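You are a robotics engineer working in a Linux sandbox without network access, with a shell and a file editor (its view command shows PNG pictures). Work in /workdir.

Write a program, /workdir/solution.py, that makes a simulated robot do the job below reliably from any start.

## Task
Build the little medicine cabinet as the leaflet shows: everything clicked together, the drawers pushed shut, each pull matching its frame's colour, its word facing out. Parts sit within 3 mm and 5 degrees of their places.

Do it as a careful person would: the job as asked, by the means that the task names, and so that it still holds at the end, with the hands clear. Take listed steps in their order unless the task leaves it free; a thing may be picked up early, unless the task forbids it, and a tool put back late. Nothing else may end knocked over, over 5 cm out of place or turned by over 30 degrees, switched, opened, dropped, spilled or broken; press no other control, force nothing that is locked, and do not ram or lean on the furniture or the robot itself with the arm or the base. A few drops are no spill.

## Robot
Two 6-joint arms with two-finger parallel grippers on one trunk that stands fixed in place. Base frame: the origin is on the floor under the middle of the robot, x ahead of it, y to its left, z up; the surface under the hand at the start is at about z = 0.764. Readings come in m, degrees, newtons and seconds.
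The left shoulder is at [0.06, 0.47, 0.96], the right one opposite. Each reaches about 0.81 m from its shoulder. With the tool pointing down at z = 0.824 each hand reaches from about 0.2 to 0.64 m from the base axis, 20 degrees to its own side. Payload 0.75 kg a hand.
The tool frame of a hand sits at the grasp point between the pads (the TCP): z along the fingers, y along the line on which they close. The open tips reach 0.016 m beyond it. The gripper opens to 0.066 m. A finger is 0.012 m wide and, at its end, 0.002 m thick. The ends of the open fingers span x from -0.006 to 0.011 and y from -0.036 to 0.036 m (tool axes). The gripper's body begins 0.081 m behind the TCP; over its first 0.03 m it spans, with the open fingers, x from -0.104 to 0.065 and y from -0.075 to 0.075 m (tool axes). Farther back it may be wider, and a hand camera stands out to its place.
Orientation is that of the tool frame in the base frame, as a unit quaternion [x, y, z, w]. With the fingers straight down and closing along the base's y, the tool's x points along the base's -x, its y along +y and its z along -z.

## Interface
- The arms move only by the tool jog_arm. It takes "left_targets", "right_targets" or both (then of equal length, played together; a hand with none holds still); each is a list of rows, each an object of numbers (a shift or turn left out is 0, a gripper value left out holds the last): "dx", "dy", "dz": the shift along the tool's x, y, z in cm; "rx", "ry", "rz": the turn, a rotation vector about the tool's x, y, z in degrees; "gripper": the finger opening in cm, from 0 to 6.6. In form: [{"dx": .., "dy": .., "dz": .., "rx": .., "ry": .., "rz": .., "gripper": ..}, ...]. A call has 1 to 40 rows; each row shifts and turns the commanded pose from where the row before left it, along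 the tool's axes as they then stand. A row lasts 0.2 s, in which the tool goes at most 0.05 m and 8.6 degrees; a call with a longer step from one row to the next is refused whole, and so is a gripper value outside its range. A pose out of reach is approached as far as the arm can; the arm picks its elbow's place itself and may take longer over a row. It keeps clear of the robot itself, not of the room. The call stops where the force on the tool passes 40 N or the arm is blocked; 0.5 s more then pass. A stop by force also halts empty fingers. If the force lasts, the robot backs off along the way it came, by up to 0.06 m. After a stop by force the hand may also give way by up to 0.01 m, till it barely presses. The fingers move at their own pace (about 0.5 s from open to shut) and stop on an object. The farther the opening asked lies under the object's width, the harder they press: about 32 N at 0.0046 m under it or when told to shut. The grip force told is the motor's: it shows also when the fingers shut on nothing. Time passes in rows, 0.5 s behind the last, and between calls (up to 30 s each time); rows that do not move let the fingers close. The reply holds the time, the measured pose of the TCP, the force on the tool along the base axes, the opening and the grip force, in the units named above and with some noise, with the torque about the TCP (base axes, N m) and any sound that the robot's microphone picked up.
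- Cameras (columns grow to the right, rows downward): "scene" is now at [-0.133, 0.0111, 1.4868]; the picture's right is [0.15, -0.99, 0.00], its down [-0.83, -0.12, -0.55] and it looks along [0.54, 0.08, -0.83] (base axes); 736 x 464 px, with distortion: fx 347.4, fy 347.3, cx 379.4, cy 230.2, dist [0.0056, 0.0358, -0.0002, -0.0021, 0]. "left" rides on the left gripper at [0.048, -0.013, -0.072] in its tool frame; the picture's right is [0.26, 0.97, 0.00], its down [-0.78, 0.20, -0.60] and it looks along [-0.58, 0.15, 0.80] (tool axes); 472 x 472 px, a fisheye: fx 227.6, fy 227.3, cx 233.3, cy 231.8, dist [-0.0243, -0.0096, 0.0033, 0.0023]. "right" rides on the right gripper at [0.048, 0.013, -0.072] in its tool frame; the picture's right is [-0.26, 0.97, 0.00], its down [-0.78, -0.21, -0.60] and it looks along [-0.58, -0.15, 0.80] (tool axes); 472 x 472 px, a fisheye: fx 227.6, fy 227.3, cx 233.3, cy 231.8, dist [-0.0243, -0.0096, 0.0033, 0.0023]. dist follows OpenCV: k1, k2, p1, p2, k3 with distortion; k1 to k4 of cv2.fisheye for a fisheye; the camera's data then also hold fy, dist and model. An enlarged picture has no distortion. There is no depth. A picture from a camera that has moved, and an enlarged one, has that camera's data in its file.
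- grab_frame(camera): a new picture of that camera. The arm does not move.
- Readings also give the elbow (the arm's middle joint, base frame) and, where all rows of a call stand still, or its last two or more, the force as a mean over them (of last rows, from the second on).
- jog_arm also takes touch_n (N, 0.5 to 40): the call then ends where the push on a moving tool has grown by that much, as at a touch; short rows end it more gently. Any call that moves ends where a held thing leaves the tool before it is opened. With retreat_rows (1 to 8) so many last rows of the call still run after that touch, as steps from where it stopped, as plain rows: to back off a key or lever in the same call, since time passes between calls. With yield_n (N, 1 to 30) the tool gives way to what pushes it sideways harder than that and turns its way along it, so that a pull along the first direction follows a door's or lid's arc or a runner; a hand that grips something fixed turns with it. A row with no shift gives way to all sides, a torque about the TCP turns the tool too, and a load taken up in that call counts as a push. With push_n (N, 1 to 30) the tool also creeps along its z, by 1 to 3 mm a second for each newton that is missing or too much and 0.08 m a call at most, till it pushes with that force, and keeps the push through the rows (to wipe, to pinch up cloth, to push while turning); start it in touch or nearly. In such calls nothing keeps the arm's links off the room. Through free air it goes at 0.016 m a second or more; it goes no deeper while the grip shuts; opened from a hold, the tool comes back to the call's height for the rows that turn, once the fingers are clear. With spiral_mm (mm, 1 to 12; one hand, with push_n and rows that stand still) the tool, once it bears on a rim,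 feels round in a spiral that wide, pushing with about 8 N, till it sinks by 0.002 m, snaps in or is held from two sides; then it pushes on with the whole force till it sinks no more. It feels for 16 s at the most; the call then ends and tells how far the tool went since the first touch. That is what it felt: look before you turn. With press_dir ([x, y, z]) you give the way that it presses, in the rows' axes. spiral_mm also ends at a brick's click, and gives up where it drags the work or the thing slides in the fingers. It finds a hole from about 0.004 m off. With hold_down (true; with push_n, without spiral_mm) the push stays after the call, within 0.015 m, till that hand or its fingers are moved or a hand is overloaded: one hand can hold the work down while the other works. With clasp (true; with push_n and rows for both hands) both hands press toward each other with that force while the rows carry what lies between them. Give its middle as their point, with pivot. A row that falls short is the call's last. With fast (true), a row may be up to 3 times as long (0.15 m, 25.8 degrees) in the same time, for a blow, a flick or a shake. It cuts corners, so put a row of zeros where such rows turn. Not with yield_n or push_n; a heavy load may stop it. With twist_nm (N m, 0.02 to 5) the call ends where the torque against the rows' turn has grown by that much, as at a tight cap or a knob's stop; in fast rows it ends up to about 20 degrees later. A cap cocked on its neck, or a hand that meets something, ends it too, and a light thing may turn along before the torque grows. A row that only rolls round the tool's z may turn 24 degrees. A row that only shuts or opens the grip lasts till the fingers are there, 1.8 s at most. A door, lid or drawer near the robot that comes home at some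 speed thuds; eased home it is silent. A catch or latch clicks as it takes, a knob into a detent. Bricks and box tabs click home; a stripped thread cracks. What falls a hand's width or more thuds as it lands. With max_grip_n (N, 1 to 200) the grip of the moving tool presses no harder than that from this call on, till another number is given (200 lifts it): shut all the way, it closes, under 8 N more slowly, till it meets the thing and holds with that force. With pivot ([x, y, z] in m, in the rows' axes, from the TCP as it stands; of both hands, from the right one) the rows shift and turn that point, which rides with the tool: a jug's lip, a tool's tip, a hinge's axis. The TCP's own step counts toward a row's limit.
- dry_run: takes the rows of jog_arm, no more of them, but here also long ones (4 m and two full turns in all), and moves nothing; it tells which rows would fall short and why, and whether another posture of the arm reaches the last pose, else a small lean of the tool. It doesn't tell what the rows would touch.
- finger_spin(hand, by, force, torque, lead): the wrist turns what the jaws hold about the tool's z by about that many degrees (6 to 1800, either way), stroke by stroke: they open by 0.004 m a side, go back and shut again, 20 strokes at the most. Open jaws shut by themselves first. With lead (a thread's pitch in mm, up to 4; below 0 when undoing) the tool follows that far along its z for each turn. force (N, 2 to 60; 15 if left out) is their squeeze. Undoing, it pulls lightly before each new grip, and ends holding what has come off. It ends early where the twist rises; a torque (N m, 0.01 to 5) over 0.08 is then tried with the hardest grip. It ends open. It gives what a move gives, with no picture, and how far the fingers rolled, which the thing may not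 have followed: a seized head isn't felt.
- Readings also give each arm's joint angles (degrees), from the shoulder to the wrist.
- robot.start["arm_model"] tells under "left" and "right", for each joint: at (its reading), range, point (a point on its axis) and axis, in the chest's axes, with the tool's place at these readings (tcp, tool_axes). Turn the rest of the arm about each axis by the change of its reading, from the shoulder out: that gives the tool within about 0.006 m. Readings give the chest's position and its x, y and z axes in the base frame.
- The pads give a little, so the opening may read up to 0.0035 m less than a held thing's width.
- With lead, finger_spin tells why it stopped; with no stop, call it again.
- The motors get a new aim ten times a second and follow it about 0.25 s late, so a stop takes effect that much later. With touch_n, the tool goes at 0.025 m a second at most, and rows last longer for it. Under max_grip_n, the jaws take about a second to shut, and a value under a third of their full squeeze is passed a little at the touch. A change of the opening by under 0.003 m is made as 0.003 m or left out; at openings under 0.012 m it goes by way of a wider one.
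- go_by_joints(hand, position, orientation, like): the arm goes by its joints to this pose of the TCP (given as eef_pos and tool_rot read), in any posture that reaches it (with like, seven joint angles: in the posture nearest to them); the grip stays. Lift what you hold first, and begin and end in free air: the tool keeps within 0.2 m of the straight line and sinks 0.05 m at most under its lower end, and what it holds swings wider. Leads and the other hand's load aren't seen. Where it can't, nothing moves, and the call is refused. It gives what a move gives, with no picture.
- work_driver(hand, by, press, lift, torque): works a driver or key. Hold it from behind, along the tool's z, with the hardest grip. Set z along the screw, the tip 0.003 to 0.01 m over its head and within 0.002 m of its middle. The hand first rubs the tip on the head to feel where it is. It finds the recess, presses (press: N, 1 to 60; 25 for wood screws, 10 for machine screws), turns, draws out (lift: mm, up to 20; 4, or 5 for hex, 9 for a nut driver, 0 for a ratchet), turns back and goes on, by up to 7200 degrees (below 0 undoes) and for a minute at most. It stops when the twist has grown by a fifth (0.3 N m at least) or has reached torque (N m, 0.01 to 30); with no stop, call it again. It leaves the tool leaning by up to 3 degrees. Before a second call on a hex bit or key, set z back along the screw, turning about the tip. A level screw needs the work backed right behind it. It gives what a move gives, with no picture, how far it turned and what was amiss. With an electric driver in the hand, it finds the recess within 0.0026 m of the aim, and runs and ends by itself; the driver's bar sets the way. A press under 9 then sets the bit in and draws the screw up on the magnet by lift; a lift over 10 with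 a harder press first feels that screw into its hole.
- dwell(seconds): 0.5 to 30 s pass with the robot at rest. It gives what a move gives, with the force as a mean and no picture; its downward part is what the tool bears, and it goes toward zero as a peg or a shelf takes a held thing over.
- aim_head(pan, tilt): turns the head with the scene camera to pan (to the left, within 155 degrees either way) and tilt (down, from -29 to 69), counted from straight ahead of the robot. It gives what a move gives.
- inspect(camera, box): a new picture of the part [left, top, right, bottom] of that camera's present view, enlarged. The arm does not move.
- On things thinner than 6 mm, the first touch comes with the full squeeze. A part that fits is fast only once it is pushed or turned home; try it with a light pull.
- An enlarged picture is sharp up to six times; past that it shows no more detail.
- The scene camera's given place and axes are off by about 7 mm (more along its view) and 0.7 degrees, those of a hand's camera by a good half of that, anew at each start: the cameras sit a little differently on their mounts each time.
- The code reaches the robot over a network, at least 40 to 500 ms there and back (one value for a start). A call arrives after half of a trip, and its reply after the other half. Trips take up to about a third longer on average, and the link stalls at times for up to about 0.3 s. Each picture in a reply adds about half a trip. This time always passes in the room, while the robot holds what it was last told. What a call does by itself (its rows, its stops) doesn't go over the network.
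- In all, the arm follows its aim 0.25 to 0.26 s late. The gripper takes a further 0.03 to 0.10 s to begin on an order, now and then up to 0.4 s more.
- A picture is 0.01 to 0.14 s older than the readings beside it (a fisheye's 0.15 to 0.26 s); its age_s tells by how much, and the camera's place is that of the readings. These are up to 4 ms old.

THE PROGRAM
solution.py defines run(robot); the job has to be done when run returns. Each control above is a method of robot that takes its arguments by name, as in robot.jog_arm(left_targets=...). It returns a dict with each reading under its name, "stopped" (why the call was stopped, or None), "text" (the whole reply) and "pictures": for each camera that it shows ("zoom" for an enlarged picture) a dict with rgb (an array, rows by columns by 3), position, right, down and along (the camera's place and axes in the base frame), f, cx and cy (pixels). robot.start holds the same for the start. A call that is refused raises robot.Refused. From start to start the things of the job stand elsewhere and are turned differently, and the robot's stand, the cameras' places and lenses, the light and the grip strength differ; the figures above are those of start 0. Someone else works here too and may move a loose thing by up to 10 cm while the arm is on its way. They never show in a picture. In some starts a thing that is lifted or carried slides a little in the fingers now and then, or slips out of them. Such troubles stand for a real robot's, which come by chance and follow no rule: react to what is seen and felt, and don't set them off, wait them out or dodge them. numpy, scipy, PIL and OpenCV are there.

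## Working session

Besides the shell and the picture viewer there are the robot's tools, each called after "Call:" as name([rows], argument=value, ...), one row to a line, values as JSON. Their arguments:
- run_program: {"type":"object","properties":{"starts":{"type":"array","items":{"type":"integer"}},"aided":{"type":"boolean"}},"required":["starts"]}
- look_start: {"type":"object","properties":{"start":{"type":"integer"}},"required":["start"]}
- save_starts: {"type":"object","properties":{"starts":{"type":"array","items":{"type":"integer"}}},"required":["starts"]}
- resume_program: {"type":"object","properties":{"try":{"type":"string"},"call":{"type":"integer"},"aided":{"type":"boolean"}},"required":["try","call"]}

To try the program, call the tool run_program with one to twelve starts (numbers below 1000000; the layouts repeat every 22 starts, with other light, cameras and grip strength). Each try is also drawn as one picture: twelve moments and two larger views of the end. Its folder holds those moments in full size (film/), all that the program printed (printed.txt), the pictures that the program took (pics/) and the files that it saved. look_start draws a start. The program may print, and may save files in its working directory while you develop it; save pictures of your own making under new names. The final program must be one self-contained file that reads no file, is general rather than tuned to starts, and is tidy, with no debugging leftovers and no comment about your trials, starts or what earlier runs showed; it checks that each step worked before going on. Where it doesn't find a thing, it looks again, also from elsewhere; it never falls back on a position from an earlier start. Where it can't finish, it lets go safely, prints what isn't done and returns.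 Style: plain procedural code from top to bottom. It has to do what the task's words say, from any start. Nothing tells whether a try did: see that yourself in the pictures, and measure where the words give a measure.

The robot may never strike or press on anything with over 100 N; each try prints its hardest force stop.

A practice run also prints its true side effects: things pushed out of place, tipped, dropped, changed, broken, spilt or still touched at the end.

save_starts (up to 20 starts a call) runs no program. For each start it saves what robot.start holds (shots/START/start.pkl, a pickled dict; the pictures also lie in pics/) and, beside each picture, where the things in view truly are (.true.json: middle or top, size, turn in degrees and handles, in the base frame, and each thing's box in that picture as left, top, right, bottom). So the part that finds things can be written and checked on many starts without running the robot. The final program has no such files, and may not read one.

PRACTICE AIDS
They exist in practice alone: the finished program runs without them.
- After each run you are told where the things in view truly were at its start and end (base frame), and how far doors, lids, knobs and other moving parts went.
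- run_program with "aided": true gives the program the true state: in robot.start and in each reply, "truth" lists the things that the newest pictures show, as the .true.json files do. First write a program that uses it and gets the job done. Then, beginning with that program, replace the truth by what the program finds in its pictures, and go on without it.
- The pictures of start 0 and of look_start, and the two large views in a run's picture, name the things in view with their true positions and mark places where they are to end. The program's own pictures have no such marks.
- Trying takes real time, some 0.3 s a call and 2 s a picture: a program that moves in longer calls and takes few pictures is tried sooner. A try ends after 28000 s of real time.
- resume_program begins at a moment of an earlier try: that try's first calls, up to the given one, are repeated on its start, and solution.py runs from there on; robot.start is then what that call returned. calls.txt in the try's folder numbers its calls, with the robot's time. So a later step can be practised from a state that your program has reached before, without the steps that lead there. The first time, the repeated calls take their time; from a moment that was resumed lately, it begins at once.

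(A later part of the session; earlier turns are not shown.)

```bash
cd /workdir && cat src/c_see.py src/d_arm.py src/e_move.py
```

```text
# ---------------------------------------------------------------- pictures

def camera_pose(picture):
    axes = np.c_[picture["right"], picture["down"], picture["along"]]
    return pose(np.array(picture["position"]) * 1000, Rotation.from_matrix(axes).as_matrix())


def project(picture, points):
    """Pixels of points given in the camera's frame."""
    x, y, z = np.moveaxis(np.asarray(points, float), -1, 0)
    if picture.get("model") == "fisheye":
        k = picture["dist"]
        r = np.maximum(np.hypot(x, y), 1e-9)
        t = np.arctan2(r, z)
        s = np.minimum(t, 1.3) ** 2
        scale = t * (1 + s * (k[0] + s * (k[1] + s * (k[2] + s * k[3])))) / r
        a, b = x * scale, y * scale
    else:
        a, b = x / np.maximum(z, 1), y / np.maximum(z, 1)
        if "dist" in picture:
            k = picture["dist"]
            s = a * a + b * b
            scale = 1 + s * (k[0] + s * (k[1] + s * k[4]))
            a, b = (a * scale + 2 * k[2] * a * b + k[3] * (s + 2 * a * a),
                    b * scale + k[2] * (s + 2 * b * b) + 2 * k[3] * a * b)
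    return np.stack([picture["cx"] + picture["f"] * a, picture["cy"] + picture.get("fy", picture["f"]) * b], -1)


def sample(image, pixels):
    grid = pixels.astype(np.float32).reshape(len(pixels), -1, 2)
    values = cv2.remap(image, grid, None, cv2.INTER_LINEAR, borderMode=cv2.BORDER_REPLICATE)
    return values.reshape(pixels.shape[:-1] + image.shape[2:])


def first_hit(solids, eye, points):
    """For rays from the eye through the points: where they first meet a solid (1 = at the point), and which."""
    rays = points - eye
    nearest, which = np.full(len(points), np.inf), np.full(len(points), -1)
    for index, planes in enumerate(solids):
        slope = rays @ planes[:, :3].T
        where = -(planes[:, :3] @ eye + planes[:, 3]) / np.where(np.abs(slope) < 1e-9, 1e-9, slope)
        enter = np.where(slope < 0, where, -np.inf).max(1)
        leave = np.where(slope >= 0, where, np.inf).min(1)
        hit = (enter < leave) & (enter > 0) & (enter < nearest)
        nearest[hit], which[hit] = enter[hit], index
    return nearest, which


def visible_edges(shape, place, screens=()):
    """Edge samples seen from the camera: points, directions, and the piece to either side of each."""
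    eye = inv(place)[:3, 3]
    edges = shape["edges"]
    point, along, first, second = (edges[:, i:i + 3] for i in (0, 3, 6, 9))
    radius, outward, smooth = edges[:, 12:13], edges[:, 13:16], edges[:, 16] > 0
    ray = unit(point - eye)
    outline = (first * ray).sum(1) * (second * ray).sum(1) < 0
    across = unit(np.cross(along, ray))
    across *= np.sign((across * outward).sum(1, keepdims=True) + 1e-9)
    keep = (outline | ~smooth) & (np.abs((along * ray).sum(1)) < 0.97)
    keep &= first_hit(shape["solids"], eye, point + 0.15 * outward)[0] > 1
    for other, other_place in screens:
        to_other = inv(other_place) @ place
        keep &= first_hit(other["solids"], apply(to_other, eye), apply(to_other, point + outward))[0] > 1
    rounded = point + radius * (np.where(outline[:, None], across, unit(first + second)) - first - second)
    inner = first_hit(shape["solids"], eye, (point - 0.6 * across)[keep])[1]
    outer = first_hit(shape["solids"], eye, (point + 0.6 * across)[keep])[1]
    return rounded[keep], along[keep], across[keep], inner, outer, np.flatnonzero(keep)


def ramp(values, low, high):
    return np.clip((values - low) / (high - low), 0, 1)


def colour_maps(picture):
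    """How much each pixel looks like each colour of the kit, like the board and like the black hand."""
    if "maps" not in picture:
        rgb = cv2.GaussianBlur(picture["rgb"].astype(np.float32), (0, 0), 0.8)
        logs = np.log(rgb + 5)
        a, b = logs[..., 0] - logs[..., 1], logs[..., 2] - logs[..., 1]
        bright = rgb.max(2)
        grey = ramp(np.abs(a), 0.3, 0.15) * ramp(np.abs(b), 0.35, 0.2)
        picture["maps"] = {
            "blue": ramp(b - a, 0.25, 0.55) * ramp(b, 0.1, 0.3),
            "green": ramp(a, -0.15, -0.4) * ramp(b, -0.15, -0.35),
            "yellow": ramp(b, -0.7, -1.0) * ramp(a, -0.15, 0) * ramp(a, 0.6, 0.45),
            "red": ramp(a, 0.45, 0.8) * ramp(b, 0.45, 0.25),
            "white": ramp(a - b, 0.42, 0.28) * ramp(b, 0.45, 0.25) * ramp(a, -0.4, -0.2) * ramp(bright, 45, 70),
            "wood": ramp(a - b, 0.25, 0.35) * ramp(b, -0.9, -0.7) * ramp(a, -0.05, 0.03) * ramp(a, 0.5, 0.4),
            "black": grey * ramp(bright, 65, 50),
            "smooth": rgb}
    return picture["maps"]


def tones(rgb):
    """Brightness and hue on a scale that does not change with the light."""
    logs = np.log(rgb + 5)
    return np.concatenate([np.log(rgb.mean(-1, keepdims=True) + 20), 0.5 * (logs[..., ::2] - logs[..., 1:2])], -1)


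def edge_evidence(picture, shape, place, screens, reach):
    """For each edge sample: how its pixel moves with the pose, and the evidence of an edge across it."""
    maps = colour_maps(picture)
    points, along, across, inner, outer, index = visible_edges(shape, place, screens)
    seen = apply(place, points)
    pixel = project(picture, seen)
    moves = np.stack([project(picture, seen + 0.1 * axis) - pixel for axis in place[:3, :3].T], -1) * 10
    tangent = unit(np.einsum("nij,nj->ni", moves, along))
    normal = tangent[:, ::-1] * (1, -1)
    normal *= np.sign(np.einsum("ni,nij,nj->n", normal, moves, across))[:, None]
    slope = np.einsum("ni,nij->nj", normal, moves)
    slopes = np.c_[slope, np.radians(np.cross(points - middle_of(shape), slope))]
    height, width = picture["rgb"].shape[:2]
    keep = (pixel > 3).all(1) & (pixel < (width - 4, height - 4)).all(1) & (seen[:, 2] > 10) & (inner >= 0)
    if "black" in shape["colours"]:
        keep &= outer < 0
    if keep.sum() < 12:
        return None
    pixel, tangent, normal, inner, outer = (v[keep] for v in (pixel, tangent, normal, inner, outer))
    offsets = np.arange(-reach - 3, reach + 4)
    line = pixel[:, None] + offsets[:, None] * normal[:, None]
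    strips = [sample(maps["smooth"], line + step * tangent[:, None]) for step in (-3, 0, 3)]
    profile = np.mean(strips, axis=0)
    steep = norm(profile[:, 2:] - profile[:, :-2], axis=2)
    crest = (steep / np.maximum(cv2.dilate(steep, np.ones((1, 5), np.uint8)), 1e-6)) ** 4
    rise = norm(tones(profile[:, 2:]) - tones(profile[:, :-2]), axis=2) / 2
    slant = norm(tones(strips[2]) - tones(strips[0]), axis=2)[:, 1:-1] / 6
    rise = cv2.dilate(np.maximum(rise - 1.5 * slant, 0), np.ones((1, 3), np.uint8))
    evidence = (crest * rise ** 2 / (rise ** 2 + 0.012 ** 2) * (0.6 + 0.4 * np.tanh(rise / 0.06)))[:, 2:-2]
    colours = np.array(shape["colours"] + ["none"])
    seen_as = {colour: sample(values, line) for colour, values in maps.items() if colour != "smooth"}
    free = 1 - seen_as["black"] * ("black" not in shape["colours"])
    for colour in set(shape["colours"]):
        inside, outside = colours[inner] == colour, colours[outer] == colour
        unlike = np.max([seen_as[other] * (0.5 if other == "white" else 1) for other in seen_as if other != colour], 0)
        possible = 0.1 + 0.9 * np.maximum(seen_as[colour], 0.8 * (1 - unlike))
        evidence[inside] *= possible[inside, :-6]
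        evidence[outside] *= possible[outside, 6:]
        rim = inside & (outer < 0)
        evidence[rim] *= 1 - (0.6 if colour == "white" else 0.85) * seen_as[colour][rim, 6:]
    clear = free[:, :-6] * free[:, 6:]
    evidence *= np.where((outer < 0)[:, None], 0.3 + 0.7 * clear, clear)
    return slopes[keep], evidence, clear[:, reach], pixel, normal, index[keep]


def fit_shape(picture, shape, guess, spread, screens=(), trust=None):
    """Pose of a shape in the camera's frame from its edges.

    spread: how far the guess may be off, as (mm, degrees) or per axis of the shape.
    Returns the pose, the share of its edges that were found, and the error's covariance.
    """
    spread = np.repeat(spread, 6 // len(spread)).astype(float)
    middle = pose(middle_of(shape))
    place, share, hessian = guess, 0.0, np.diag(spread ** -2)
    scale = picture["f"] / max(norm((guess @ middle)[:3, 3]), 60)
    size = norm(np.ptp(np.concatenate(shape["corners"]), axis=0)) / 2
    width = (spread[:3].max() + np.radians(spread[3:].max()) * size * 0.5) * scale
    prior = np.diag((spread if trust is None else np.repeat(trust, 6 // len(trust))) ** -2.0)
    random = np.random.default_rng(0)
    for stage in (1, 0.4, 0.15, 0, 0):
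        reach = int(np.clip(2 * stage * width, 7, 110))
        found = edge_evidence(picture, shape, place, screens, reach)
        if found is None:
            return guess, 0.0, np.diag(spread ** 2)
        slopes, evidence, clear = found[:3]
        offsets = np.arange(-reach, reach + 1)
        drift = gap_between(guess @ middle, place @ middle)
        rows = np.arange(len(slopes))
        steps = np.zeros((1, 6))
        blur = max(stage * width / 6, 1.0)
        if stage * width > 2:
            table = cv2.GaussianBlur(cv2.dilate(evidence, np.ones((1, 2 * int(blur / 2) + 1), np.uint8)),
                                     (2 * int(2 * blur) + 1, 1), blur / 1.5)
            tries = random.normal(size=(2500, 6)) * spread * stage * random.uniform(0.2, 1, (2500, 1))
            columns = np.clip(np.rint(tries @ slopes.T).astype(int), -reach, reach) + reach
            for index in np.argsort(-table[rows, columns].sum(1))[:150]:
                if len(steps) < 10 and np.abs((steps - tries[index]) @ slopes.T).mean(1).min() > 0.8 * blur:
                    steps = np.r_[steps, tries[index:index + 1]]
        best = None
        for step in steps:
            for sigma in np.geomspace(1.5 * blur, max(blur / 3, 1.0), 7):
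                expected = slopes @ step
                weight = evidence * np.exp(-0.5 * ((offsets - expected[:, None]) / sigma) ** 2)
                total = weight.sum(1)
                target = (weight @ offsets) / np.maximum(total, 1e-9)
                weighted = slopes.T * (total / (total + 0.3)) / (4 + sigma ** 2 + (sigma - 1) ** 2 * len(rows) / 30)
                matrix = weighted @ slopes + prior
                step = step + np.linalg.solve(matrix, 1.5 * weighted @ (target - expected) - prior @ (drift + step))
            score = weight.max(1).sum() - 2 * (drift + step) @ prior @ (drift + step)
            if best is None or score > best[0]:
                best = score, step, matrix, weight.max(1)
        _, step, hessian, support = best
        place = place @ middle @ pose(step[:3], turn(step[3:])) @ inv(middle)
        share = (support > 0.2).sum() / max(clear.sum(), 0.35 * len(clear))
    return place, share, inv(hessian)


def silhouettes(picture, shape, place, scale=1.0):
    """Masks of the shape's colours as the camera would see them."""
    height, width = picture["rgb"].shape[:2]
    labels = np.zeros((round(height * scale), round(width * scale)), np.uint8)
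    names = sorted(set(shape["colours"]))
    pieces = [(apply(place, corners), colour) for corners, colour in zip(shape["corners"], shape["colours"])]
    for corners, colour in sorted(pieces, key=lambda piece: -norm(piece[0].mean(0))):
        if corners[:, 2].min() > 5:
            pixels = np.clip(project(picture, corners) * scale, -3000, 3000)
            cv2.fillConvexPoly(labels, cv2.convexHull(np.int32(pixels * 8)), names.index(colour) + 1, shift=3)
    return {name: (labels == index + 1).astype(np.float32) for index, name in enumerate(names)}


def centre_by_colour(picture, shape, guess, reach):
    """Turns a guess about the camera till it lies on its colours, by up to `reach` mm.

    Returns it and how well the colours match (0 to 1).
    """
    middle = apply(guess, middle_of(shape))
    per_mm = picture["f"] / norm(middle)
    scale = min(1.0, 1.0 / per_mm, 40 / (reach * per_mm))
    pad = int(reach * per_mm * scale) + 1
    maps = colour_maps(picture)
    hidden = maps["black"] * ("black" not in shape["colours"])
    score, area = 0, 1e-6
    for colour, mask in silhouettes(picture, shape, guess, scale).items():
        signed = cv2.resize(2 * maps[colour] - 1 + hidden, mask.shape[::-1], interpolation=cv2.INTER_AREA)
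        band = 2 * int(max(1, 3 * per_mm * scale)) + 1
        template = 1.5 * mask - 0.5 * cv2.dilate(mask, np.ones((band, band), np.uint8))
        score = score + cv2.matchTemplate(np.pad(signed, pad), template, cv2.TM_CCORR)
        area += np.abs(template).sum()
    score = score / area - 0.03 * (np.hypot(*np.mgrid[-pad:pad + 1, -pad:pad + 1]) / pad) ** 2
    best = np.unravel_index(score.argmax(), score.shape)
    wanted = (np.array(best[::-1]) - pad) / scale
    moves = np.stack([project(picture, middle + axis) - project(picture, middle) for axis in (X, Y, Z)], -1)
    step = np.linalg.lstsq(np.r_[moves, [unit(middle)]], np.r_[wanted, 0], rcond=None)[0]
    return spin(np.degrees(np.cross(unit(middle), step) / norm(middle))) @ guess, score.max()


# ---------------------------------------------------------------- the arms' geometry

UPPER_ARM, UPPER_ARM_BEND, FOREARM, HAND_LENGTH = 305.85, 11.23, 300.0, 199.7
LOW = np.array([-150, -90, 18, -165, 8, -168])
HIGH = np.array([150, 68, 168, 165, 122, 168])
SHOULDER = {"left": np.array([60.0, 470, 960]), "right": np.array([60.0, -470, 960])}


def about(axis, degrees):
    c, s = np.cos(np.radians(degrees)), np.sin(np.radians(degrees))
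    i, j = (2, 0) if axis == "y" else (0, 1)
    matrix = np.zeros(np.shape(degrees) + (3, 3)) + np.eye(3)
    matrix[..., i, i], matrix[..., i, j], matrix[..., j, i], matrix[..., j, j] = c, -s, s, c
    return matrix


def arm_points(hand, q):
    """Elbow, wrist and the tool's pose at these joint angles."""
    base = about("z", q[0])
    elbow = SHOULDER[hand] + base @ about("y", q[1] + UPPER_ARM_BEND)[:, 2] * UPPER_ARM
    forearm = base @ about("y", q[1] + q[2])
    wrist = elbow + forearm[:, 2] * FOREARM
    axes = forearm @ about("z", q[3]) @ about("y", q[4]) @ about("z", q[5])
    return elbow, wrist, pose(wrist + axes[:, 2] * HAND_LENGTH, axes)


def tool_at(hand, q):
    return arm_points(hand, q)[2]


def joints_for(hand, tools):
    """Joint angles for one or many tool poses. Towards a pose that is too far, the arm is stretched out."""
    x, y, z = np.moveaxis(tools[..., :3, 3] - tools[..., :3, 2] * HAND_LENGTH - SHOULDER[hand], -1, 0)
    bend = np.arccos(np.clip((x * x + y * y + z * z - UPPER_ARM ** 2 - FOREARM ** 2) / (2 * UPPER_ARM * FOREARM), -1, 1))
    lift = np.arctan2(np.hypot(x, y), z) - np.arctan2(FOREARM * np.sin(bend), UPPER_ARM + FOREARM * np.cos(bend))
    waist, lift, bend = np.degrees([np.arctan2(y, x), lift, bend])
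    m = np.swapaxes(about("z", waist) @ about("y", lift + bend), -1, -2) @ tools[..., :3, :3]
    wrist = np.degrees([np.arctan2(m[..., 1, 2], m[..., 0, 2]), np.arccos(np.clip(m[..., 2, 2], -1, 1)),
                        np.arctan2(m[..., 2, 1], -m[..., 2, 0])])
    return np.stack([waist, lift - UPPER_ARM_BEND, bend + UPPER_ARM_BEND, *wrist], -1)


def within_limits(q, margin=0):
    return ((q >= LOW + margin) & (q <= HIGH - margin)).all(-1)


def jacobian(hand, q):
    """Shift (mm) and turn (degrees) of the tool along the base axes for each degree of each joint."""
    here = tool_at(hand, q)
    nudged = [tool_at(hand, q + 0.01 * step) for step in np.eye(6)]
    return 100 * np.array([np.r_[(m - here)[:3, 3], turn_vector(m @ inv(here))] for m in nudged]).T



# ---------------------------------------------------------------- moving

class Stuck(Exception):
    """A step of the job cannot be done."""


state = SimpleNamespace()
STIFFNESS = np.radians([43, 265, 227, 10.4, 37, 10.4])
# How far each joint rests from its aim after it has moved down and after it has moved up.
USUAL_LAG = np.array([[0.2, 1.15, 0.55, 0.4, 0.4, 0.15], [-0.22, -0.3, -0.6, 0.0, -0.15, -0.25]])


def take_readings(reply):
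    state.reply = reply
    for hand in SHOULDER:
        if hand + "_eef_pos" in reply:
            axes = Rotation.from_quat(reply[hand + "_tool_rot"]).as_matrix()
            state.read[hand] = pose(np.array(reply[hand + "_eef_pos"]) * 1000, axes)
            state.joints[hand] = joints_for(hand, state.read[hand])
            state.gap[hand] = reply[hand + "_finger_gap"] * 1000
            state.force[hand] = np.array(reply[hand + "_wrist_force"])
    return reply


def begin(robot):
    state.robot, state.read, state.joints, state.gap, state.force = robot, {}, {}, {}, {}
    take_readings(robot.start)
    state.aim = dict(state.joints)
    state.lag = {hand: USUAL_LAG.copy() for hand in SHOULDER}
    state.lens = {name: dict(picture) for name, picture in robot.start["pictures"].items()}
    state.told_mount = {hand: inv(state.read[hand]) @ camera_pose(state.lens[hand]) for hand in SHOULDER}
    state.mount = dict(state.told_mount)
    state.errors = {hand: np.zeros(9) for hand in SHOULDER}
    state.sightings = {hand: [] for hand in SHOULDER}
    state.held = {hand: None for hand in SHOULDER}
    state.snapped = False
    state.parts, state.board, state.built = make_parts(), None, {}


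def true_tool(hand, q, errors=None):
    """Where the tool truly is when the joints read q."""
    errors = state.errors[hand] if errors is None else errors
    return pose(errors[6:]) @ tool_at(hand, q + errors[:6])


def tool(hand):
    return true_tool(hand, state.joints[hand])


def joints_to(hand, targets):
    """The readings at which the tool truly has these poses."""
    errors = state.errors[hand]
    return joints_for(hand, pose(-errors[6:]) @ targets) - errors[:6]


def joint_path(hand, start, goal, step=35, angle=7):
    length = norm((tool_at(hand, goal) - tool_at(hand, start))[:3, 3])
    count = int(np.ceil(max(length / step, np.abs(goal - start).max() / angle, 1)))
    return [start + s * (goal - start) for s in np.arange(1, count + 1) / count]


def straight_path(hand, start, goal, step=35, angle=7):
    """Joint angles along a straight line of the tool, where the arm can follow one."""
    swung = joint_path(hand, start, goal, step, angle)
    places = np.linspace(tool_at(hand, start)[:3, 3], tool_at(hand, goal)[:3, 3], len(swung) + 1)[1:]
    path = joints_for(hand, np.array([pose(place, tool_at(hand, q)[:3, :3]) for place, q in zip(places, swung)]))
    return list(path) if within_limits(path, -3).all() and np.abs(path - swung).max() < 40 else swung


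def send(hand, aims, opening=None):
    """Moves the motors' aim through a list of joint angles."""
    rows, passed = [], [state.aim[hand]]
    for q in aims:
        size = gap_between(tool_at(hand, passed[-1]), tool_at(hand, q))
        for part in np.linspace(passed[-1], q, int(max(norm(size[:3]) / 42, norm(size[3:]) / 7.5)) + 2)[1:]:
            step = gap_between(tool_at(hand, passed[-1]), tool_at(hand, part)) * (0.1, 0.1, 0.1, 1, 1, 1)
            rows.append(dict(zip(("dx", "dy", "dz", "rx", "ry", "rz"), map(float, step))))
            passed.append(part)
    if opening is not None:
        rows[0]["gripper"] = opening / 10
    for first in range(0, len(rows), 40):
        reply = take_readings(state.robot.jog_arm(**{hand + "_targets": rows[first:first + 40]}))
        state.aim[hand] = passed[min(first + 40, len(rows))]
        note("move", hand, rows[first:first + 40], passed[first:first + 41])
        state.snapped = state.snapped or any(sound in reply["text"] for sound in ("snap", "click"))
        if reply["stopped"]:
            state.aim[hand] = state.joints[hand]
            raise Stuck(f"the {hand} arm was stopped: {reply['stopped']}")


def set_grip(hand, opening):
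    send(hand, [state.aim[hand]], opening)


def follow(hand, path, opening=None, free=True):
    """Moves the joints through a list of angles, aiming each ahead by as much as its friction holds it back.

    In free air the aim is eased at the end, so that the arm does not creep on, and what the
    joints still lag is learnt for the next moves.
    """
    lag, last, run, aims = state.lag[hand], state.joints[hand], np.zeros(6), []
    for q in list(path) + [path[-1]] * 2:
        step = np.where(np.abs(q - last) > 0.08, q - last, 0)
        last, run = last + step, step + run * (step * run >= 0)
        aims.append(q - np.select([run < 0, run > 0], lag, lag.mean(0)))
    send(hand, np.clip(aims + [path[-1] - lag.mean(0)] * free, LOW - 2, HIGH + 2), opening)
    if free:
        lag += 0.4 * (state.joints[hand] - path[-1]) * np.array([run < -0.4, run > 0.4])
        state.lag[hand] = np.clip(lag, USUAL_LAG - 0.8, USUAL_LAG + 0.8)


def move_through(hand, targets, step=12, free=True):
    """Moves the tool along straight lines, as far as the arm reaches. Returns what it misses the last pose by."""
    path = [state.joints[hand]]
    for target in targets:
        path += straight_path(hand, path[-1], np.clip(joints_to(hand, target), LOW, HIGH), step)
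    follow(hand, path[1:], free=free)
    note("at", (tool(hand) - targets[-1])[:3, 3], gap_between(targets[-1], tool(hand))[3:])
    return (tool(hand) - targets[-1])[:3, 3]


def glide(hand, way, step=12, free=True):
    move_through(hand, [pose(way) @ tool(hand)], step, free)


def slopes_at(hand, point):
    """The jacobian of a point that rides with the tool."""
    here = tool(hand)
    return carried(pose((here - here @ point)[:3, 3])) @ jacobian(hand, state.joints[hand] + state.errors[hand][:6])


def turn_joint(hand, joint, angle, lag, rows=1, ease=True):
    """Turns one joint while friction holds the others still."""
    rest, one = state.joints[hand] - state.lag[hand].mean(0), np.eye(6)[joint]
    ahead = state.lag[hand][:, joint].mean() - lag
    aims = [rest + one * (ahead + angle * min(row / rows, 1)) for row in range(1, rows + 3)]
    send(hand, aims + [rest + one * angle] * ease)


def above(hand, target, height):
    """Joint angles from which the shoulder alone lowers the tool by that height into a pose."""
    q = joints_to(hand, target)
    return q + np.eye(6)[1] * height / jacobian(hand, q)[2, 1]


def line_up(hand, target, point, fine):
    """Nudges one joint at a time till the shoulder alone would lower a point of the tool to where it is at the target."""
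    weight, lag = np.array([1, 1, 0, 0.5, 0.5, 0.5]), state.lag[hand].copy()
    for _ in range(12):
        here, goal, slopes = tool(hand) @ point, target @ point, slopes_at(hand, point)
        level = np.eye(6) - np.outer(slopes[:, 1], np.eye(6)[2]) / slopes[2, 1]
        miss = weight * (level @ np.r_[(goal - here)[:3, 3], turn_vector(goal @ inv(here))])
        note("line up", miss / np.maximum(weight, 0.1), (here - goal)[2, 3])
        if norm(miss[:3]) < fine and norm(miss[3:]) < 0.5:
            return True
        slopes = weight[:, None] * (level @ slopes)
        size = (slopes ** 2).sum(0) + 1e-6
        angles = miss @ slopes / size
        joint = np.argmax((angles ** 2 - 0.05 ** 2) * size - 1e3 * np.eye(6)[1])
        side, wanted = int(angles[joint] > 0), state.joints[hand][joint] + angles[joint]
        turn_joint(hand, joint, angles[joint], lag[side, joint])
        lag[side, joint] += 0.6 * (state.joints[hand][joint] - wanted)
    return False


def lower(hand, depth):
    """Lowers the tool by the shoulder alone, which keeps it from skidding when it meets something."""
    turn_joint(hand, 1, -depth / jacobian(hand, state.joints[hand])[2, 1], state.lag[hand][1, 1], int(depth / 2) + 1, False)


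def press(hand, direction, most):
    """Pushes harder and harder along a direction, up to `most` newtons, till a snap is heard."""
    start, lag = tool(hand), state.lag[hand]
    for force in np.arange(3, most + 1, 3):
        if state.snapped:
            break
        q = joints_to(hand, pose((tool(hand) - start)[:3, 3] @ direction * direction) @ start)
        strain = np.degrees(jacobian(hand, q)[:3].T @ direction) * force / 1000 / STIFFNESS
        play = (lag[0] - lag[1]) / 2
        aim = q - lag.mean(0) + strain + np.clip(2 * strain, -play, play)
        send(hand, joint_path(hand, state.aim[hand], aim, 4) + [aim] * 2)
        note("press", force, (tool(hand) - start)[:3, 3], state.force[hand])
    send(hand, joint_path(hand, state.aim[hand], state.joints[hand] - lag.mean(0), 8))
    return state.snapped
```

```bash
cd /workdir && cat src/f_look.py src/g_find.py src/h_plan.py
```

```text
# ---------------------------------------------------------------- looking

def photograph(camera, points=None):
    """A picture, enlarged round these points (in the camera's frame) where that helps."""
    if points is not None:
        lens = state.lens[camera]
        size = np.array(lens["rgb"].shape[1::-1])
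        pixels = np.clip(project(lens, points), 0, size - 1)
        half = max((np.ptp(pixels, axis=0) / size).max() / 2, 0.075) * size
        if half[0] < 0.37 * size[0] or camera == "scene":
            half = np.minimum(half, size / 2)
            centre = np.clip((pixels.min(0) + pixels.max(0)) / 2, half, size - half)
            box = [int(v) for v in np.r_[centre - half, centre + half]]
            return take_readings(state.robot.inspect(camera=camera, box=box))["pictures"]["zoom"]
    return take_readings(state.robot.grab_frame(camera=camera))["pictures"][camera]


def eye(camera):
    """True pose of a camera."""
    return state.head if camera == "scene" else tool(camera) @ state.mount[camera]


def look(camera, shape, guess, spread, screens=(), picture=None, trust=None, astray=0):
    """Pose of a shape as a camera sees it, the share of its edges that were found, and the error's covariance.

    astray: how far the shape may be from the guess, if that is more than its edges can be followed.
    """
    if picture is None:
        picture = photograph(camera, around(shape, inv(eye(camera)) @ guess, 4 + max(spread[0], astray)))
    to_camera = inv(eye(camera))
    screens = [(other, to_camera @ place) for other, place in screens if in_front(to_camera, other, place, shape, guess)]
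    starts = [to_camera @ guess]
    if astray:
        starts.append(centre_by_colour(picture, shape, starts[0], 1.5 * astray)[0])
    fits = [fit_shape(picture, shape, start, spread, screens, trust) for start in starts]
    place, share, covariance = max(fits, key=lambda fit: fit[1])
    note("look", camera, picture, shape, place, share, gap_between(starts[0], place), screens)
    return eye(camera) @ place, share, covariance


def in_front(to_camera, screen, screen_place, shape, place):
    """Whether one shape may hide some of another."""
    balls = []
    for corners in (around(screen, to_camera @ screen_place, 0), around(shape, to_camera @ place, 0)):
        centre = corners.mean(0)
        balls.append((centre, np.arcsin(min(1, norm(corners[0] - centre) / norm(centre)))))
    (a, half_a), (b, half_b) = balls
    return np.arccos(np.clip(unit(a) @ unit(b), -1, 1)) < half_a + half_b


def find_mount(hand):
    """Finds where the camera sits on the hand from the open fingers in its picture."""
    fingers = finger_shape(state.gap[hand])
    guess = inv(state.told_mount[hand])
    picture = photograph(hand, apply(guess, block((-10, 14), (-50, 50), (0, 20))))
    fits = [fit_shape(picture, fingers, guess @ shift(z=z), (5, 0.2)) for z in (0, -6, 6)]
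    place, share, _ = max(fits, key=lambda fit: fit[1])
    note("mount", hand, picture, fingers, place, share, gap_between(guess, place))
    if share > 0.8:
        state.mount[hand] = inv(place)
    return share > 0.8


def hand_and_load(hand):
    load = state.held[hand]
    fingers = [(finger_shape(round(state.gap[hand])), tool(hand))]
    return fingers + ([] if load is None else [(load.shape, tool(hand) @ inv(load.grip))])


def take_bearings(hand):
    """Finds the pose of a hand's camera from the known things in its picture, and learns the arm's errors from it."""
    to_camera = inv(eye(hand))
    things = [(shape, place) for shape, place in known_things(state.held[hand])
              for centre in [apply(to_camera @ place, middle_of(shape))] if unit(centre)[2] > 0.55 and centre[2] < 380]
    if not things:
        return False
    scenery, new = join(things), len(state.sightings[hand]) < 3
    place, share, covariance = look(hand, scenery, UPRIGHT, (8, 3) if new else (4, 1.5), hand_and_load(hand),
                                    photograph(hand), (20, 6), astray=25 * new)
    if share < 0.6:
        return False
    middle = pose(middle_of(scenery))
    weight = np.linalg.cholesky(inv(4 * covariance + np.diag(np.repeat((1.2, 0.3), 3) ** 2))).T
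    state.sightings[hand].append((state.joints[hand], to_camera @ place @ middle, middle, weight))
    learn_errors(hand)
    return True


def learn_errors(hand):
    """Fits the joints' zero errors to all that the hand's camera has seen, most closely to what it saw last."""
    sightings = state.sightings[hand][-12:]

    def misfit(errors):
        gaps = [weight @ gap_between(true_tool(hand, q, errors) @ state.mount[hand] @ seen, place)
                for q, seen, place, weight in sightings]
        gaps[-1] *= 2.5
        return np.r_[np.ravel(gaps), errors / (1.5, 1.5, 1.5, 2.5, 2.5, 2.5, 8, 8, 3)]

    before = tool(hand)
    state.errors[hand] = least_squares(misfit, state.errors[hand], loss="soft_l1", f_scale=3).x
    note("errors", hand, state.errors[hand], "shift", gap_between(before, tool(hand)))

# ---------------------------------------------------------------- finding the parts with the head's camera

BOARD = 773.0
WORK_AREA = block((200, 640), (-330, 660), (BOARD, BOARD + 50))
ON_FRONT, ON_BACK = spin((0, -90, 0)), spin((0, 90, 0))
RESTS = {"frame": [shift(z=55.3)], "top": [shift(z=5)], "drawer": [UPRIGHT],
         "handle": [UPRIGHT, shift(z=7.85) @ ON_FRONT],
         "pull": [shift(z=8) @ ON_FRONT, UPRIGHT, pose((0, 0, 21), turn((90, 0, 0)))]}
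COLOURS = ("blue", "green", "yellow")


def make_parts():
    kit = [(colour + " frame", frame_shape(colour)) for colour in COLOURS]
    kit += [("top", top_shape()), ("handle", handle_shape())]
    kit += [(count + " drawer", drawer_shape()) for count in ("first", "second", "third")]
    kit += [(colour + " pull", pull_shape(colour)) for colour in COLOURS]
    return {name: SimpleNamespace(name=name, kind=name.split()[-1], shape=shape, place=None, grip=None) for name, shape in kit}


def on_plane(picture, pixels, height):
    """Points at this height that an enlarged picture of the head's camera shows at these pixels."""
    rays = np.c_[(np.atleast_2d(pixels) - (picture["cx"], picture["cy"])) / picture["f"], np.ones(len(np.atleast_2d(pixels)))]
    rays = rays @ state.head[:3, :3].T
    return state.head[:3, 3] + rays * (height - state.head[2, 3]) / rays[:, 2:]


def find_board(picture):
    """Corners of the wooden board."""
    wood = cv2.morphologyEx(np.uint8(colour_maps(picture)["wood"] > 0.5), cv2.MORPH_OPEN, np.ones((5, 5), np.uint8))
    count, labels, stats, _ = cv2.connectedComponentsWithStats(cv2.morphologyEx(wood, cv2.MORPH_CLOSE, np.ones((9, 9), np.uint8)))
    if count < 2:
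        raise Stuck("the kit's board is not in view")
    pixels = np.argwhere(labels == 1 + stats[1:, cv2.CC_STAT_AREA].argmax())[:, ::-1]
    corners = cv2.boxPoints(cv2.minAreaRect(np.float32(on_plane(picture, pixels, BOARD)[:, :2])))
    return np.c_[corners, np.full(4, BOARD)]


def inside_board(points):
    """How far points lie within the board's outline."""
    edges = unit(np.roll(state.board, -1, 0) - state.board)
    inward = np.cross(Z, edges)
    inward *= np.sign(inward[0] @ (state.board.mean(0) - state.board[0]))
    return (points @ inward.T - (state.board * inward).sum(1)).min(-1)


def resting_trust(place, across, upright):
    """How far a thing that rests on the board may be from a guess, along and about each of its own axes."""
    vertical = np.abs(place[2, :3]) > 0.7
    return np.r_[np.where(vertical, upright[0], across[0]), np.where(vertical, across[1], upright[1])]


def guesses_at(picture, part, pixel):
    """The poses in which the part's outline best covers a patch of its colour."""
    to_camera, middle = inv(state.head), middle_of(part.shape)
    size = norm(np.ptp(around(part.shape, UPRIGHT, 0), axis=0))
    guesses = []
    for rest in RESTS[part.kind]:
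        row = []
        for yaw in range(0, 180 if part.kind in ("top", "pull") else 360, 10):
            place = shift(z=BOARD) @ spin(yaw * Z) @ rest
            height = apply(place, middle)[2]
            place[:3, 3] += on_plane(picture, pixel, height)[0] - apply(place, middle)
            seen, score = centre_by_colour(picture, part.shape, to_camera @ place, 0.3 * size)
            place[:3, 3] += on_plane(picture, project(picture, apply(seen, middle)), height)[0] - apply(place, middle)
            row.append((score, place))
        scores = np.array([score for score, _ in row])
        guesses += [guess for k, guess in enumerate(row) if guess[0] >= scores.take(range(k - 3, k + 4), mode="wrap").max()]
    return [place for _, place in sorted(guesses, key=lambda guess: -guess[0])[:5]]


def search(parts):
    """Looks for parts all over the board. Those that are not found get no place."""
    for part in parts:
        part.place = None
    wide = photograph("scene", apply(inv(state.head), WORK_AREA))
    state.board = find_board(wide)
    height, width = wide["rgb"].shape[:2]
    near = inside_board(on_plane(wide, np.argwhere(np.ones((height, width)))[:, ::-1], BOARD + 12)).reshape(height, width)
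    per_mm = wide["f"] / norm(state.board.mean(0) - state.head[:3, 3])
    for kinds, radius, margin in ((("frame",), 35, 20), (("drawer", "top"), 35, 0), (("handle",), 8, 60), (("pull",), 6, 60)):
        for colour in sorted({part.shape["colours"][0] for part in parts if part.kind in kinds}):
            wanted = [part for part in parts if part.kind in kinds and part.shape["colours"][0] == colour]
            unexplained = colour_maps(wide)[colour] * (near > -margin)
            for _ in range(len(wanted) + 4):
                for shape, place in known_things():
                    for mask in silhouettes(wide, shape, inv(state.head) @ place).values():
                        unexplained = unexplained * (1 - cv2.dilate(mask, np.ones((5, 5), np.uint8)))
                _, strength, _, pixel = cv2.minMaxLoc(cv2.GaussianBlur(unexplained, (0, 0), radius * per_mm))
                missing = {part.kind: part for part in wanted[::-1] if part.place is None}
                if not missing or strength < 0.2:
                    break
                if not identify(wide, pixel, missing.values()):
                    cv2.circle(unexplained, pixel, int(1.5 * radius * per_mm + 5), 0, -1)


def known_things(but=None):
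    return [(part.shape, part.place) for part in state.parts.values() if part.place is not None and part is not but]


def identify(wide, pixel, parts):
    """Takes a close look at a patch of colour and gives the part that fits it its place."""
    guesses = [(part, guess) for part in parts for guess in guesses_at(wide, part, pixel)]
    part, guess = guesses[0]
    picture = photograph("scene", around(part.shape, inv(state.head) @ guess, 22))
    fits = []
    for part, guess in guesses:
        trust = resting_trust(guess, (20, 20), state.head_doubt)
        spread = resting_trust(guess, (5, 10) if part.kind in ("handle", "pull") else (12, 6), (3, 0.7))
        fits.append((*look("scene", part.shape, guess, spread, known_things(), picture, trust)[:2], part))
    place, share, part = max(fits, key=lambda fit: fit[1])
    if share > 0.6:
        part.place, part.picture = right_way_round(picture, state.head, part, place), picture
    return share > 0.6


def right_way_round(picture, camera, part, place):
    """Of the poses in which a pull has the same outline, the one that its seam, holes and word show."""
    if part.kind != "pull":
        return place
    middle = pose(middle_of(part.shape))
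    spots = np.array(block(np.arange(-6, 6.1, 0.4), np.arange(-18, 18.1, 0.6), (-10.6, 10.6))
                     + block((-8, 8), np.arange(-18, 18.1, 0.6), np.arange(-8.4, 8.5, 0.4)))
    faces = np.where(np.abs(spots) == (8, 0.1, 10.6), np.sign(spots), 0)
    view = inv(camera) @ place @ middle
    pixels = project(picture, apply(view, spots))
    facing = (faces * unit(inv(view)[:3, 3] - spots)).sum(1)
    shade = -np.log(sample(picture["rgb"].astype(np.float32), pixels).sum(1) + 30)
    weight = np.where(facing > 0.2, facing, 0)
    for face in np.unique(faces, axis=0):
        on_face = (faces == face).all(1)
        shade[on_face] -= np.median(shade[on_face])
    options = []
    for flip in (UPRIGHT, spin(180 * X), spin(180 * Y), spin(180 * Z)):
        x, y, z = (apply(flip, spots) + middle[:3, 3]).T
        holes = (z < 0.1) & (np.abs(x) < 3) & (np.abs(np.abs(y) - 11) < 3)
        seam = np.exp(-((z - 9.5) / 0.6) ** 2)
        word = (x < -7.9) & (np.abs(z - 13.5) < 2.3) & (np.abs(y) < 16)
        misfit = np.clip(shade, -0.15, 0.6) - 0.5 * holes - 0.25 * seam - 0.35 * word
        options.append((weight @ misfit ** 2, place @ middle @ flip @ inv(middle)))
    note("faces", sorted(round(cost / weight.sum() * 1000, 1) for cost, _ in options))
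    return min(options, key=lambda option: option[0])[1]


def level_head():
    """Corrects the height and tilt of the head's camera so that the large parts stand level on the board."""
    large = [part for part in state.parts.values() if part.kind in ("frame", "top", "drawer") and part.place is not None]
    centre = state.board.mean(0)

    def correction(values):
        return pose(centre + values[0] * Z, turn((*values[1:], 0))) @ pose(-centre)

    def misfit(values):
        feet = [correction(values) @ part.place @ inv(RESTS[part.kind][0]) for part in large]
        return np.r_[np.ravel([(foot[2, 3] - BOARD, *(200 * foot[2, :2])) for foot in feet]), values / (10, 1, 1)]

    fix = correction(least_squares(misfit, np.zeros(3), loss="soft_l1").x)
    state.head, state.head_doubt = fix @ state.head, (0.7, 0.4)
    state.board = apply(fix, state.board) * (1, 1, 0) + BOARD * Z
    for part in large:
        foot = fix @ part.place @ inv(RESTS[part.kind][0])
        ray = (foot - state.head)[:3, 3]
        guess = pose(foot[:3, 3] + ray * (BOARD - foot[2, 3]) / ray[2], turn(heading(foot) * Z)) @ RESTS[part.kind][0]
        trust = resting_trust(guess, (20, 20), state.head_doubt)
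        part.place = look("scene", part.shape, guess, resting_trust(guess, (3, 2), (1, 0.4)), known_things(part), part.picture, trust)[0]
        part.picture = None


# ---------------------------------------------------------------- keeping clear

FAR = 30.0
PARKED = np.array([0, -25, 112, 0, 93, 0.0])


def distance(shape, points):
    """How near points come to a shape (never more than they truly do, and at most FAR)."""
    if "planes" not in shape:
        shape["planes"] = np.concatenate(shape["solids"])
        shape["starts"] = np.cumsum([0] + [len(planes) for planes in shape["solids"][:-1]])
        shape["bounds"] = around(shape, UPRIGHT, FAR)[[0, -1]]
    points = points[((points > shape["bounds"][0]) & (points < shape["bounds"][1])).all(1)]
    if len(points) == 0:
        return FAR
    heights = points @ shape["planes"][:, :3].T + shape["planes"][:, 3]
    return min(FAR, np.maximum.reduceat(heights, shape["starts"], axis=1).min())


def room_for(shape, place, things):
    """How near a shape comes to any of the things."""
    room = FAR
    for other, other_place in things:
        relative = inv(other_place) @ place
        room = min(room, distance(other, apply(relative, shape["edges"][:, :3])),
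                   distance(shape, apply(inv(relative), other["edges"][:, :3])))
    return room


def room_over_board(points):
    """Tall things may stand beside and behind the board: how near points come to that space."""
    funnel = inside_board(points) + 22 + 0.35 * (points[:, 2] - BOARD)
    return np.maximum(funnel, state.board[:, 0].mean() - points[:, 0]).min()


def room_for_arm(hand, q, opening, things):
    place, shape = true_tool(hand, q), hand_shape(opening)
    elbow, wrist, _ = arm_points(hand, q)
    forearm = np.linspace(wrist, elbow, 12)
    room = min(room_for(shape, place, things), room_over_board(apply(place, np.concatenate(shape["corners"]))),
               apply(place, np.concatenate(shape["corners"][2:]))[:, 2].min() - BOARD)
    for other, other_place in things:
        low, high = around(other, UPRIGHT, 0)[[0, -1]]
        points = apply(inv(other_place), forearm)
        room = min(room, norm(points - np.clip(points, low, high), axis=1).min() - 42)
    return room


def room_on_way(hand, q):
    """Free room round the arm and what it carries."""
    load, place, opening = state.held[hand], true_tool(hand, q), round(state.gap[hand])
    things = known_things(load)
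    room = min(room_for_arm(hand, q, opening, things), place[2, 3] + 16 * place[2, 2] - BOARD)
    if load is not None:
        place = place @ inv(load.grip)
        corners = around(load.shape, place, 0)
        room = min(room, room_for(load.shape, place, things), room_over_board(corners), corners[:, 2].min() - BOARD)
    return room


def raised(hand, q, height, inward):
    place = true_tool(hand, q)
    way = height * Z + inward * unit((SHOULDER[hand] - place[:3, 3]) * (1, 1, 0))
    return np.clip(joints_to(hand, pose(way) @ place), LOW + 4, HIGH - 4)


def travel(hand, goal, opening=None):
    """Moves through free air to these joint angles, by the shortest way that keeps well clear."""
    start = state.joints[hand]
    heights = [tool_at(hand, q)[2, 3] for q in (start, goal)]
    ways = [[goal]]
    for level in (870, 910, 960, 1010, 1060, 1110):
        ways += [[raised(hand, q, max(level - height, 0), inward) for q, height in zip((start, goal), heights)] + [goal]
                 for inward in (0, 60, 130) if level > min(heights)]
    ends = [(true_tool(hand, q)[:3, 3], room_on_way(hand, q)) for q in (start, goal)]
    best = None
    for way in ways:
        path = [start]
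        for q in way:
            path += straight_path(hand, path[-1], q, 25, 6) + [q]
        cost = len(path)
        for q in path[1:-1]:
            if best is not None and cost > best[0]:
                break
            wanted = min(22, *(room + 0.25 * norm(true_tool(hand, q)[:3, 3] - end) for end, room in ends))
            cost += 0.3 * max(wanted - room_on_way(hand, q), 0) ** 2
        if best is None or cost < best[0]:
            best = cost, path
        if best[0] == len(best[1]):
            break
    note("travel", hand, len(best[1]), best[0] - len(best[1]))
    if best[0] - len(best[1]) > 400:
        raise Stuck(f"the {hand} arm finds no clear way")
    follow(hand, best[1][1:], opening)


# ---------------------------------------------------------------- choosing grasps

def grasp_at(point, approach, closing, depth):
    """The tool's pose with a point between its pads, `depth` behind the fingertips."""
    return pose(point, np.c_[np.cross(closing, approach), closing, approach]) @ shift(-3.5, 0, depth - 16)


@cache
def grasps_of(name):
    """The ways to hold a part: the tool's pose on it, the width held, the opening to come with, and a cost."""
    part = state.parts[name]
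    slight, wide = range(-30, 31, 15), range(-40, 41, 10)
    if part.kind == "frame":
        holds = [((0, y, -8), Y, -Z, slight, 14, 4, 24, 0) for y in (-54, 54)] + [((56, 0, -8), X, -Z, slight, 14, 4, 24, 0.3)]
    elif part.kind == "top":
        holds = [((k, 53.85 * side, 11), Y, -Z, slight, 4.5, 4.3, 22, abs(k) / 50) for side in (-1, 1) for k in (-28, 0, 28)]
        holds += [((55.85 * side, k, 11), X, -Z, slight, 4.5, 4.3, 22, abs(k) / 50) for side in (-1, 1) for k in (-28, 0, 28)]
    elif part.kind == "drawer":
        holds = [((x, y, 29), Y, -Z, wide, 10, 2.8, 20, 0) for x in (22, 32, 45) for y in (-49.6, 49.6)]
        holds += [((x, 0, z), X, -Z, slight, 10, 3, 20, 0.3) for x, z in ((108.8, 25), (-1.6, 33))]
    elif part.kind == "handle":
        holds = [((0, 0, 35.6), X, -Z, wide, 8, 15, 34, 0)]
    else:
        holds = [((0, 0, 10.6), Y, -Z, np.add.outer(range(0, 360, 90), (0, 20, 42, 48, 70)).ravel(), 3, 42, 56, 0),
                 ((0, 0, 10.6), X, -Z, range(0, 360, 30), 4, 16, 28, 0.5),
                 ((0, 0, 10.6), Z, X, range(0, 360, 30), 4, 21, 33, 0.5)]
    grasps = [SimpleNamespace(pose=grasp_at(point, turn(angle * axis) @ approach, side * axis, depth),
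                              width=width, opening=opening, cost=cost)
              for point, axis, approach, angles, depth, width, opening, cost in holds for angle in angles for side in (-1, 1)]
    return [grasp for grasp in grasps if room_for(hand_shape(grasp.opening), grasp.pose, [(part.shape, UPRIGHT)]) > 1.2]


def strain(hand, tools, opening=56):
    """How awkward it is for an arm to have its tool in these poses."""
    q = joints_to(hand, tools)
    tight = np.maximum((15, 15, 25, 25, 22, 25) - np.minimum(q - LOW, HIGH - q), 0) / 20
    cost = (tight ** 2).sum(-1) + (q[..., 3] / 130) ** 2 + (q[..., 5] / 260) ** 2 + 1.5 * (1 + tools[..., 2, 2])
    body = np.concatenate(hand_shape(opening)["corners"][4:])
    lowest = (tools[..., 2, :3] @ body.T).min(-1) + tools[..., 2, 3]
    return np.where(within_limits(q, 5) & (lowest > BOARD + 4), cost, np.inf)


def approach_cost(hand, target, opening, back, things):
    """What speaks against having the tool in a pose and moving it away by each of the ways `back`."""
    q = joints_to(hand, np.array([pose(way) @ target for way in [0 * Z] + back]))
    if not within_limits(q, 1).all():
        return np.inf
    room = min(room_for_arm(hand, angles, opening, things) for angles in q)
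    return np.inf if room < 2.5 else 0.1 * max(12 - room, 0)


def free_spots(part, things):
    """Poses in which the part can rest on the board, well clear of the other things."""
    low, high = state.board.min(0), state.board.max(0)
    free = np.ones((1200, 1200), np.uint8)
    for shape, place in things:
        corners = apply(place, np.concatenate(shape["corners"]))[:, 1::-1] + (400, 0)
        cv2.fillConvexPoly(free, cv2.convexHull(np.int32(corners)), 0)
    free = cv2.distanceTransform(free, cv2.DIST_L2, 5)
    step = 25 if part.kind in ("frame", "top", "drawer") else 40
    points = np.array(block(np.arange(low[0], high[0], step), np.arange(low[1], high[1], step), [BOARD]))
    spots = []
    for rest in RESTS[part.kind][:2]:
        for yaw in range(0, 360, 30):
            place = spin(yaw * Z) @ pose(apply(rest, middle_of(part.shape)) * (-1, -1, 0)) @ rest
            outline = points[:, None] + apply(place, part.shape["edges"][::5, :3])
            room = np.minimum(inside_board(outline) + 5, sample(free, outline[..., 1::-1] + (400, 0))).min(1)
            spots += [pose(point) @ place for point in points[room > 15]]
    return spots


def plan(part, goals, way_out):
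    """The first move that brings a part to one of the goals, setting it down on the way if the grip has to change.

    way_out: the way by which a part would leave a goal. Returns the hand, the grasp, where to
    put the part, whether that is a goal, and the cost of all moves.
    """
    things, grasps = known_things(part), grasps_of(part.name)
    holds = [(hand, grasp) for hand in SHOULDER for grasp in grasps]
    checked = set()
    for moves in (1, 2, 3):
        if moves < 3:
            places = np.array([part.place] + goals + (free_spots(part, things) if moves > 1 else []))
            tools = places[:, None] @ np.array([grasp.pose for grasp in grasps])
            cost = np.hstack([strain(hand, tools) for hand in SHOULDER]) + [grasp.cost for _, grasp in holds]
            is_goal = (np.arange(len(places)) - 1) // len(goals) == 0
            checked.clear()
        for _ in range(1500):
            value, choices = np.where(is_goal, 0.0, np.inf), []
            for _ in range(moves):
                onward = cost + value[:, None]
                total = cost + onward.min(0)
                choices.append((total.argmin(1), onward.argmin(0)))
                start_value, value = total[0].min(), np.where(is_goal, np.inf, total.min(1))
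            if start_value == np.inf:
                break
            route, here = [], 0
            for hold_from, place_for in choices[::-1]:
                hold = hold_from[here]
                route += [(here, hold), (place_for[hold], hold)]
                here = place_for[hold]
            fresh = [stop for stop in route if stop not in checked]
            if not fresh:
                note("plan", part.name, moves, start_value, len(checked), [(holds[h][0], np.int32((places[p] @ holds[h][1].pose)[:3, 3]).tolist(), np.int32(joints_to(holds[h][0], places[p] @ holds[h][1].pose)).tolist()) for p, h in route[:2]])
                return *holds[route[0][1]], places[route[1][0]], moves == 1, start_value + 5 * moves
            for index, hold in fresh:
                checked.add((index, hold))
                hand, grasp = holds[hold]
                target = places[index] @ grasp.pose
                back = [-30 * target[:3, 2], way_out if is_goal[index] else 35 * Z]
                cost[index, hold] += approach_cost(hand, target, grasp.opening, back, things)
    raise Stuck(f"no way found to take the {part.name} to its place")
```

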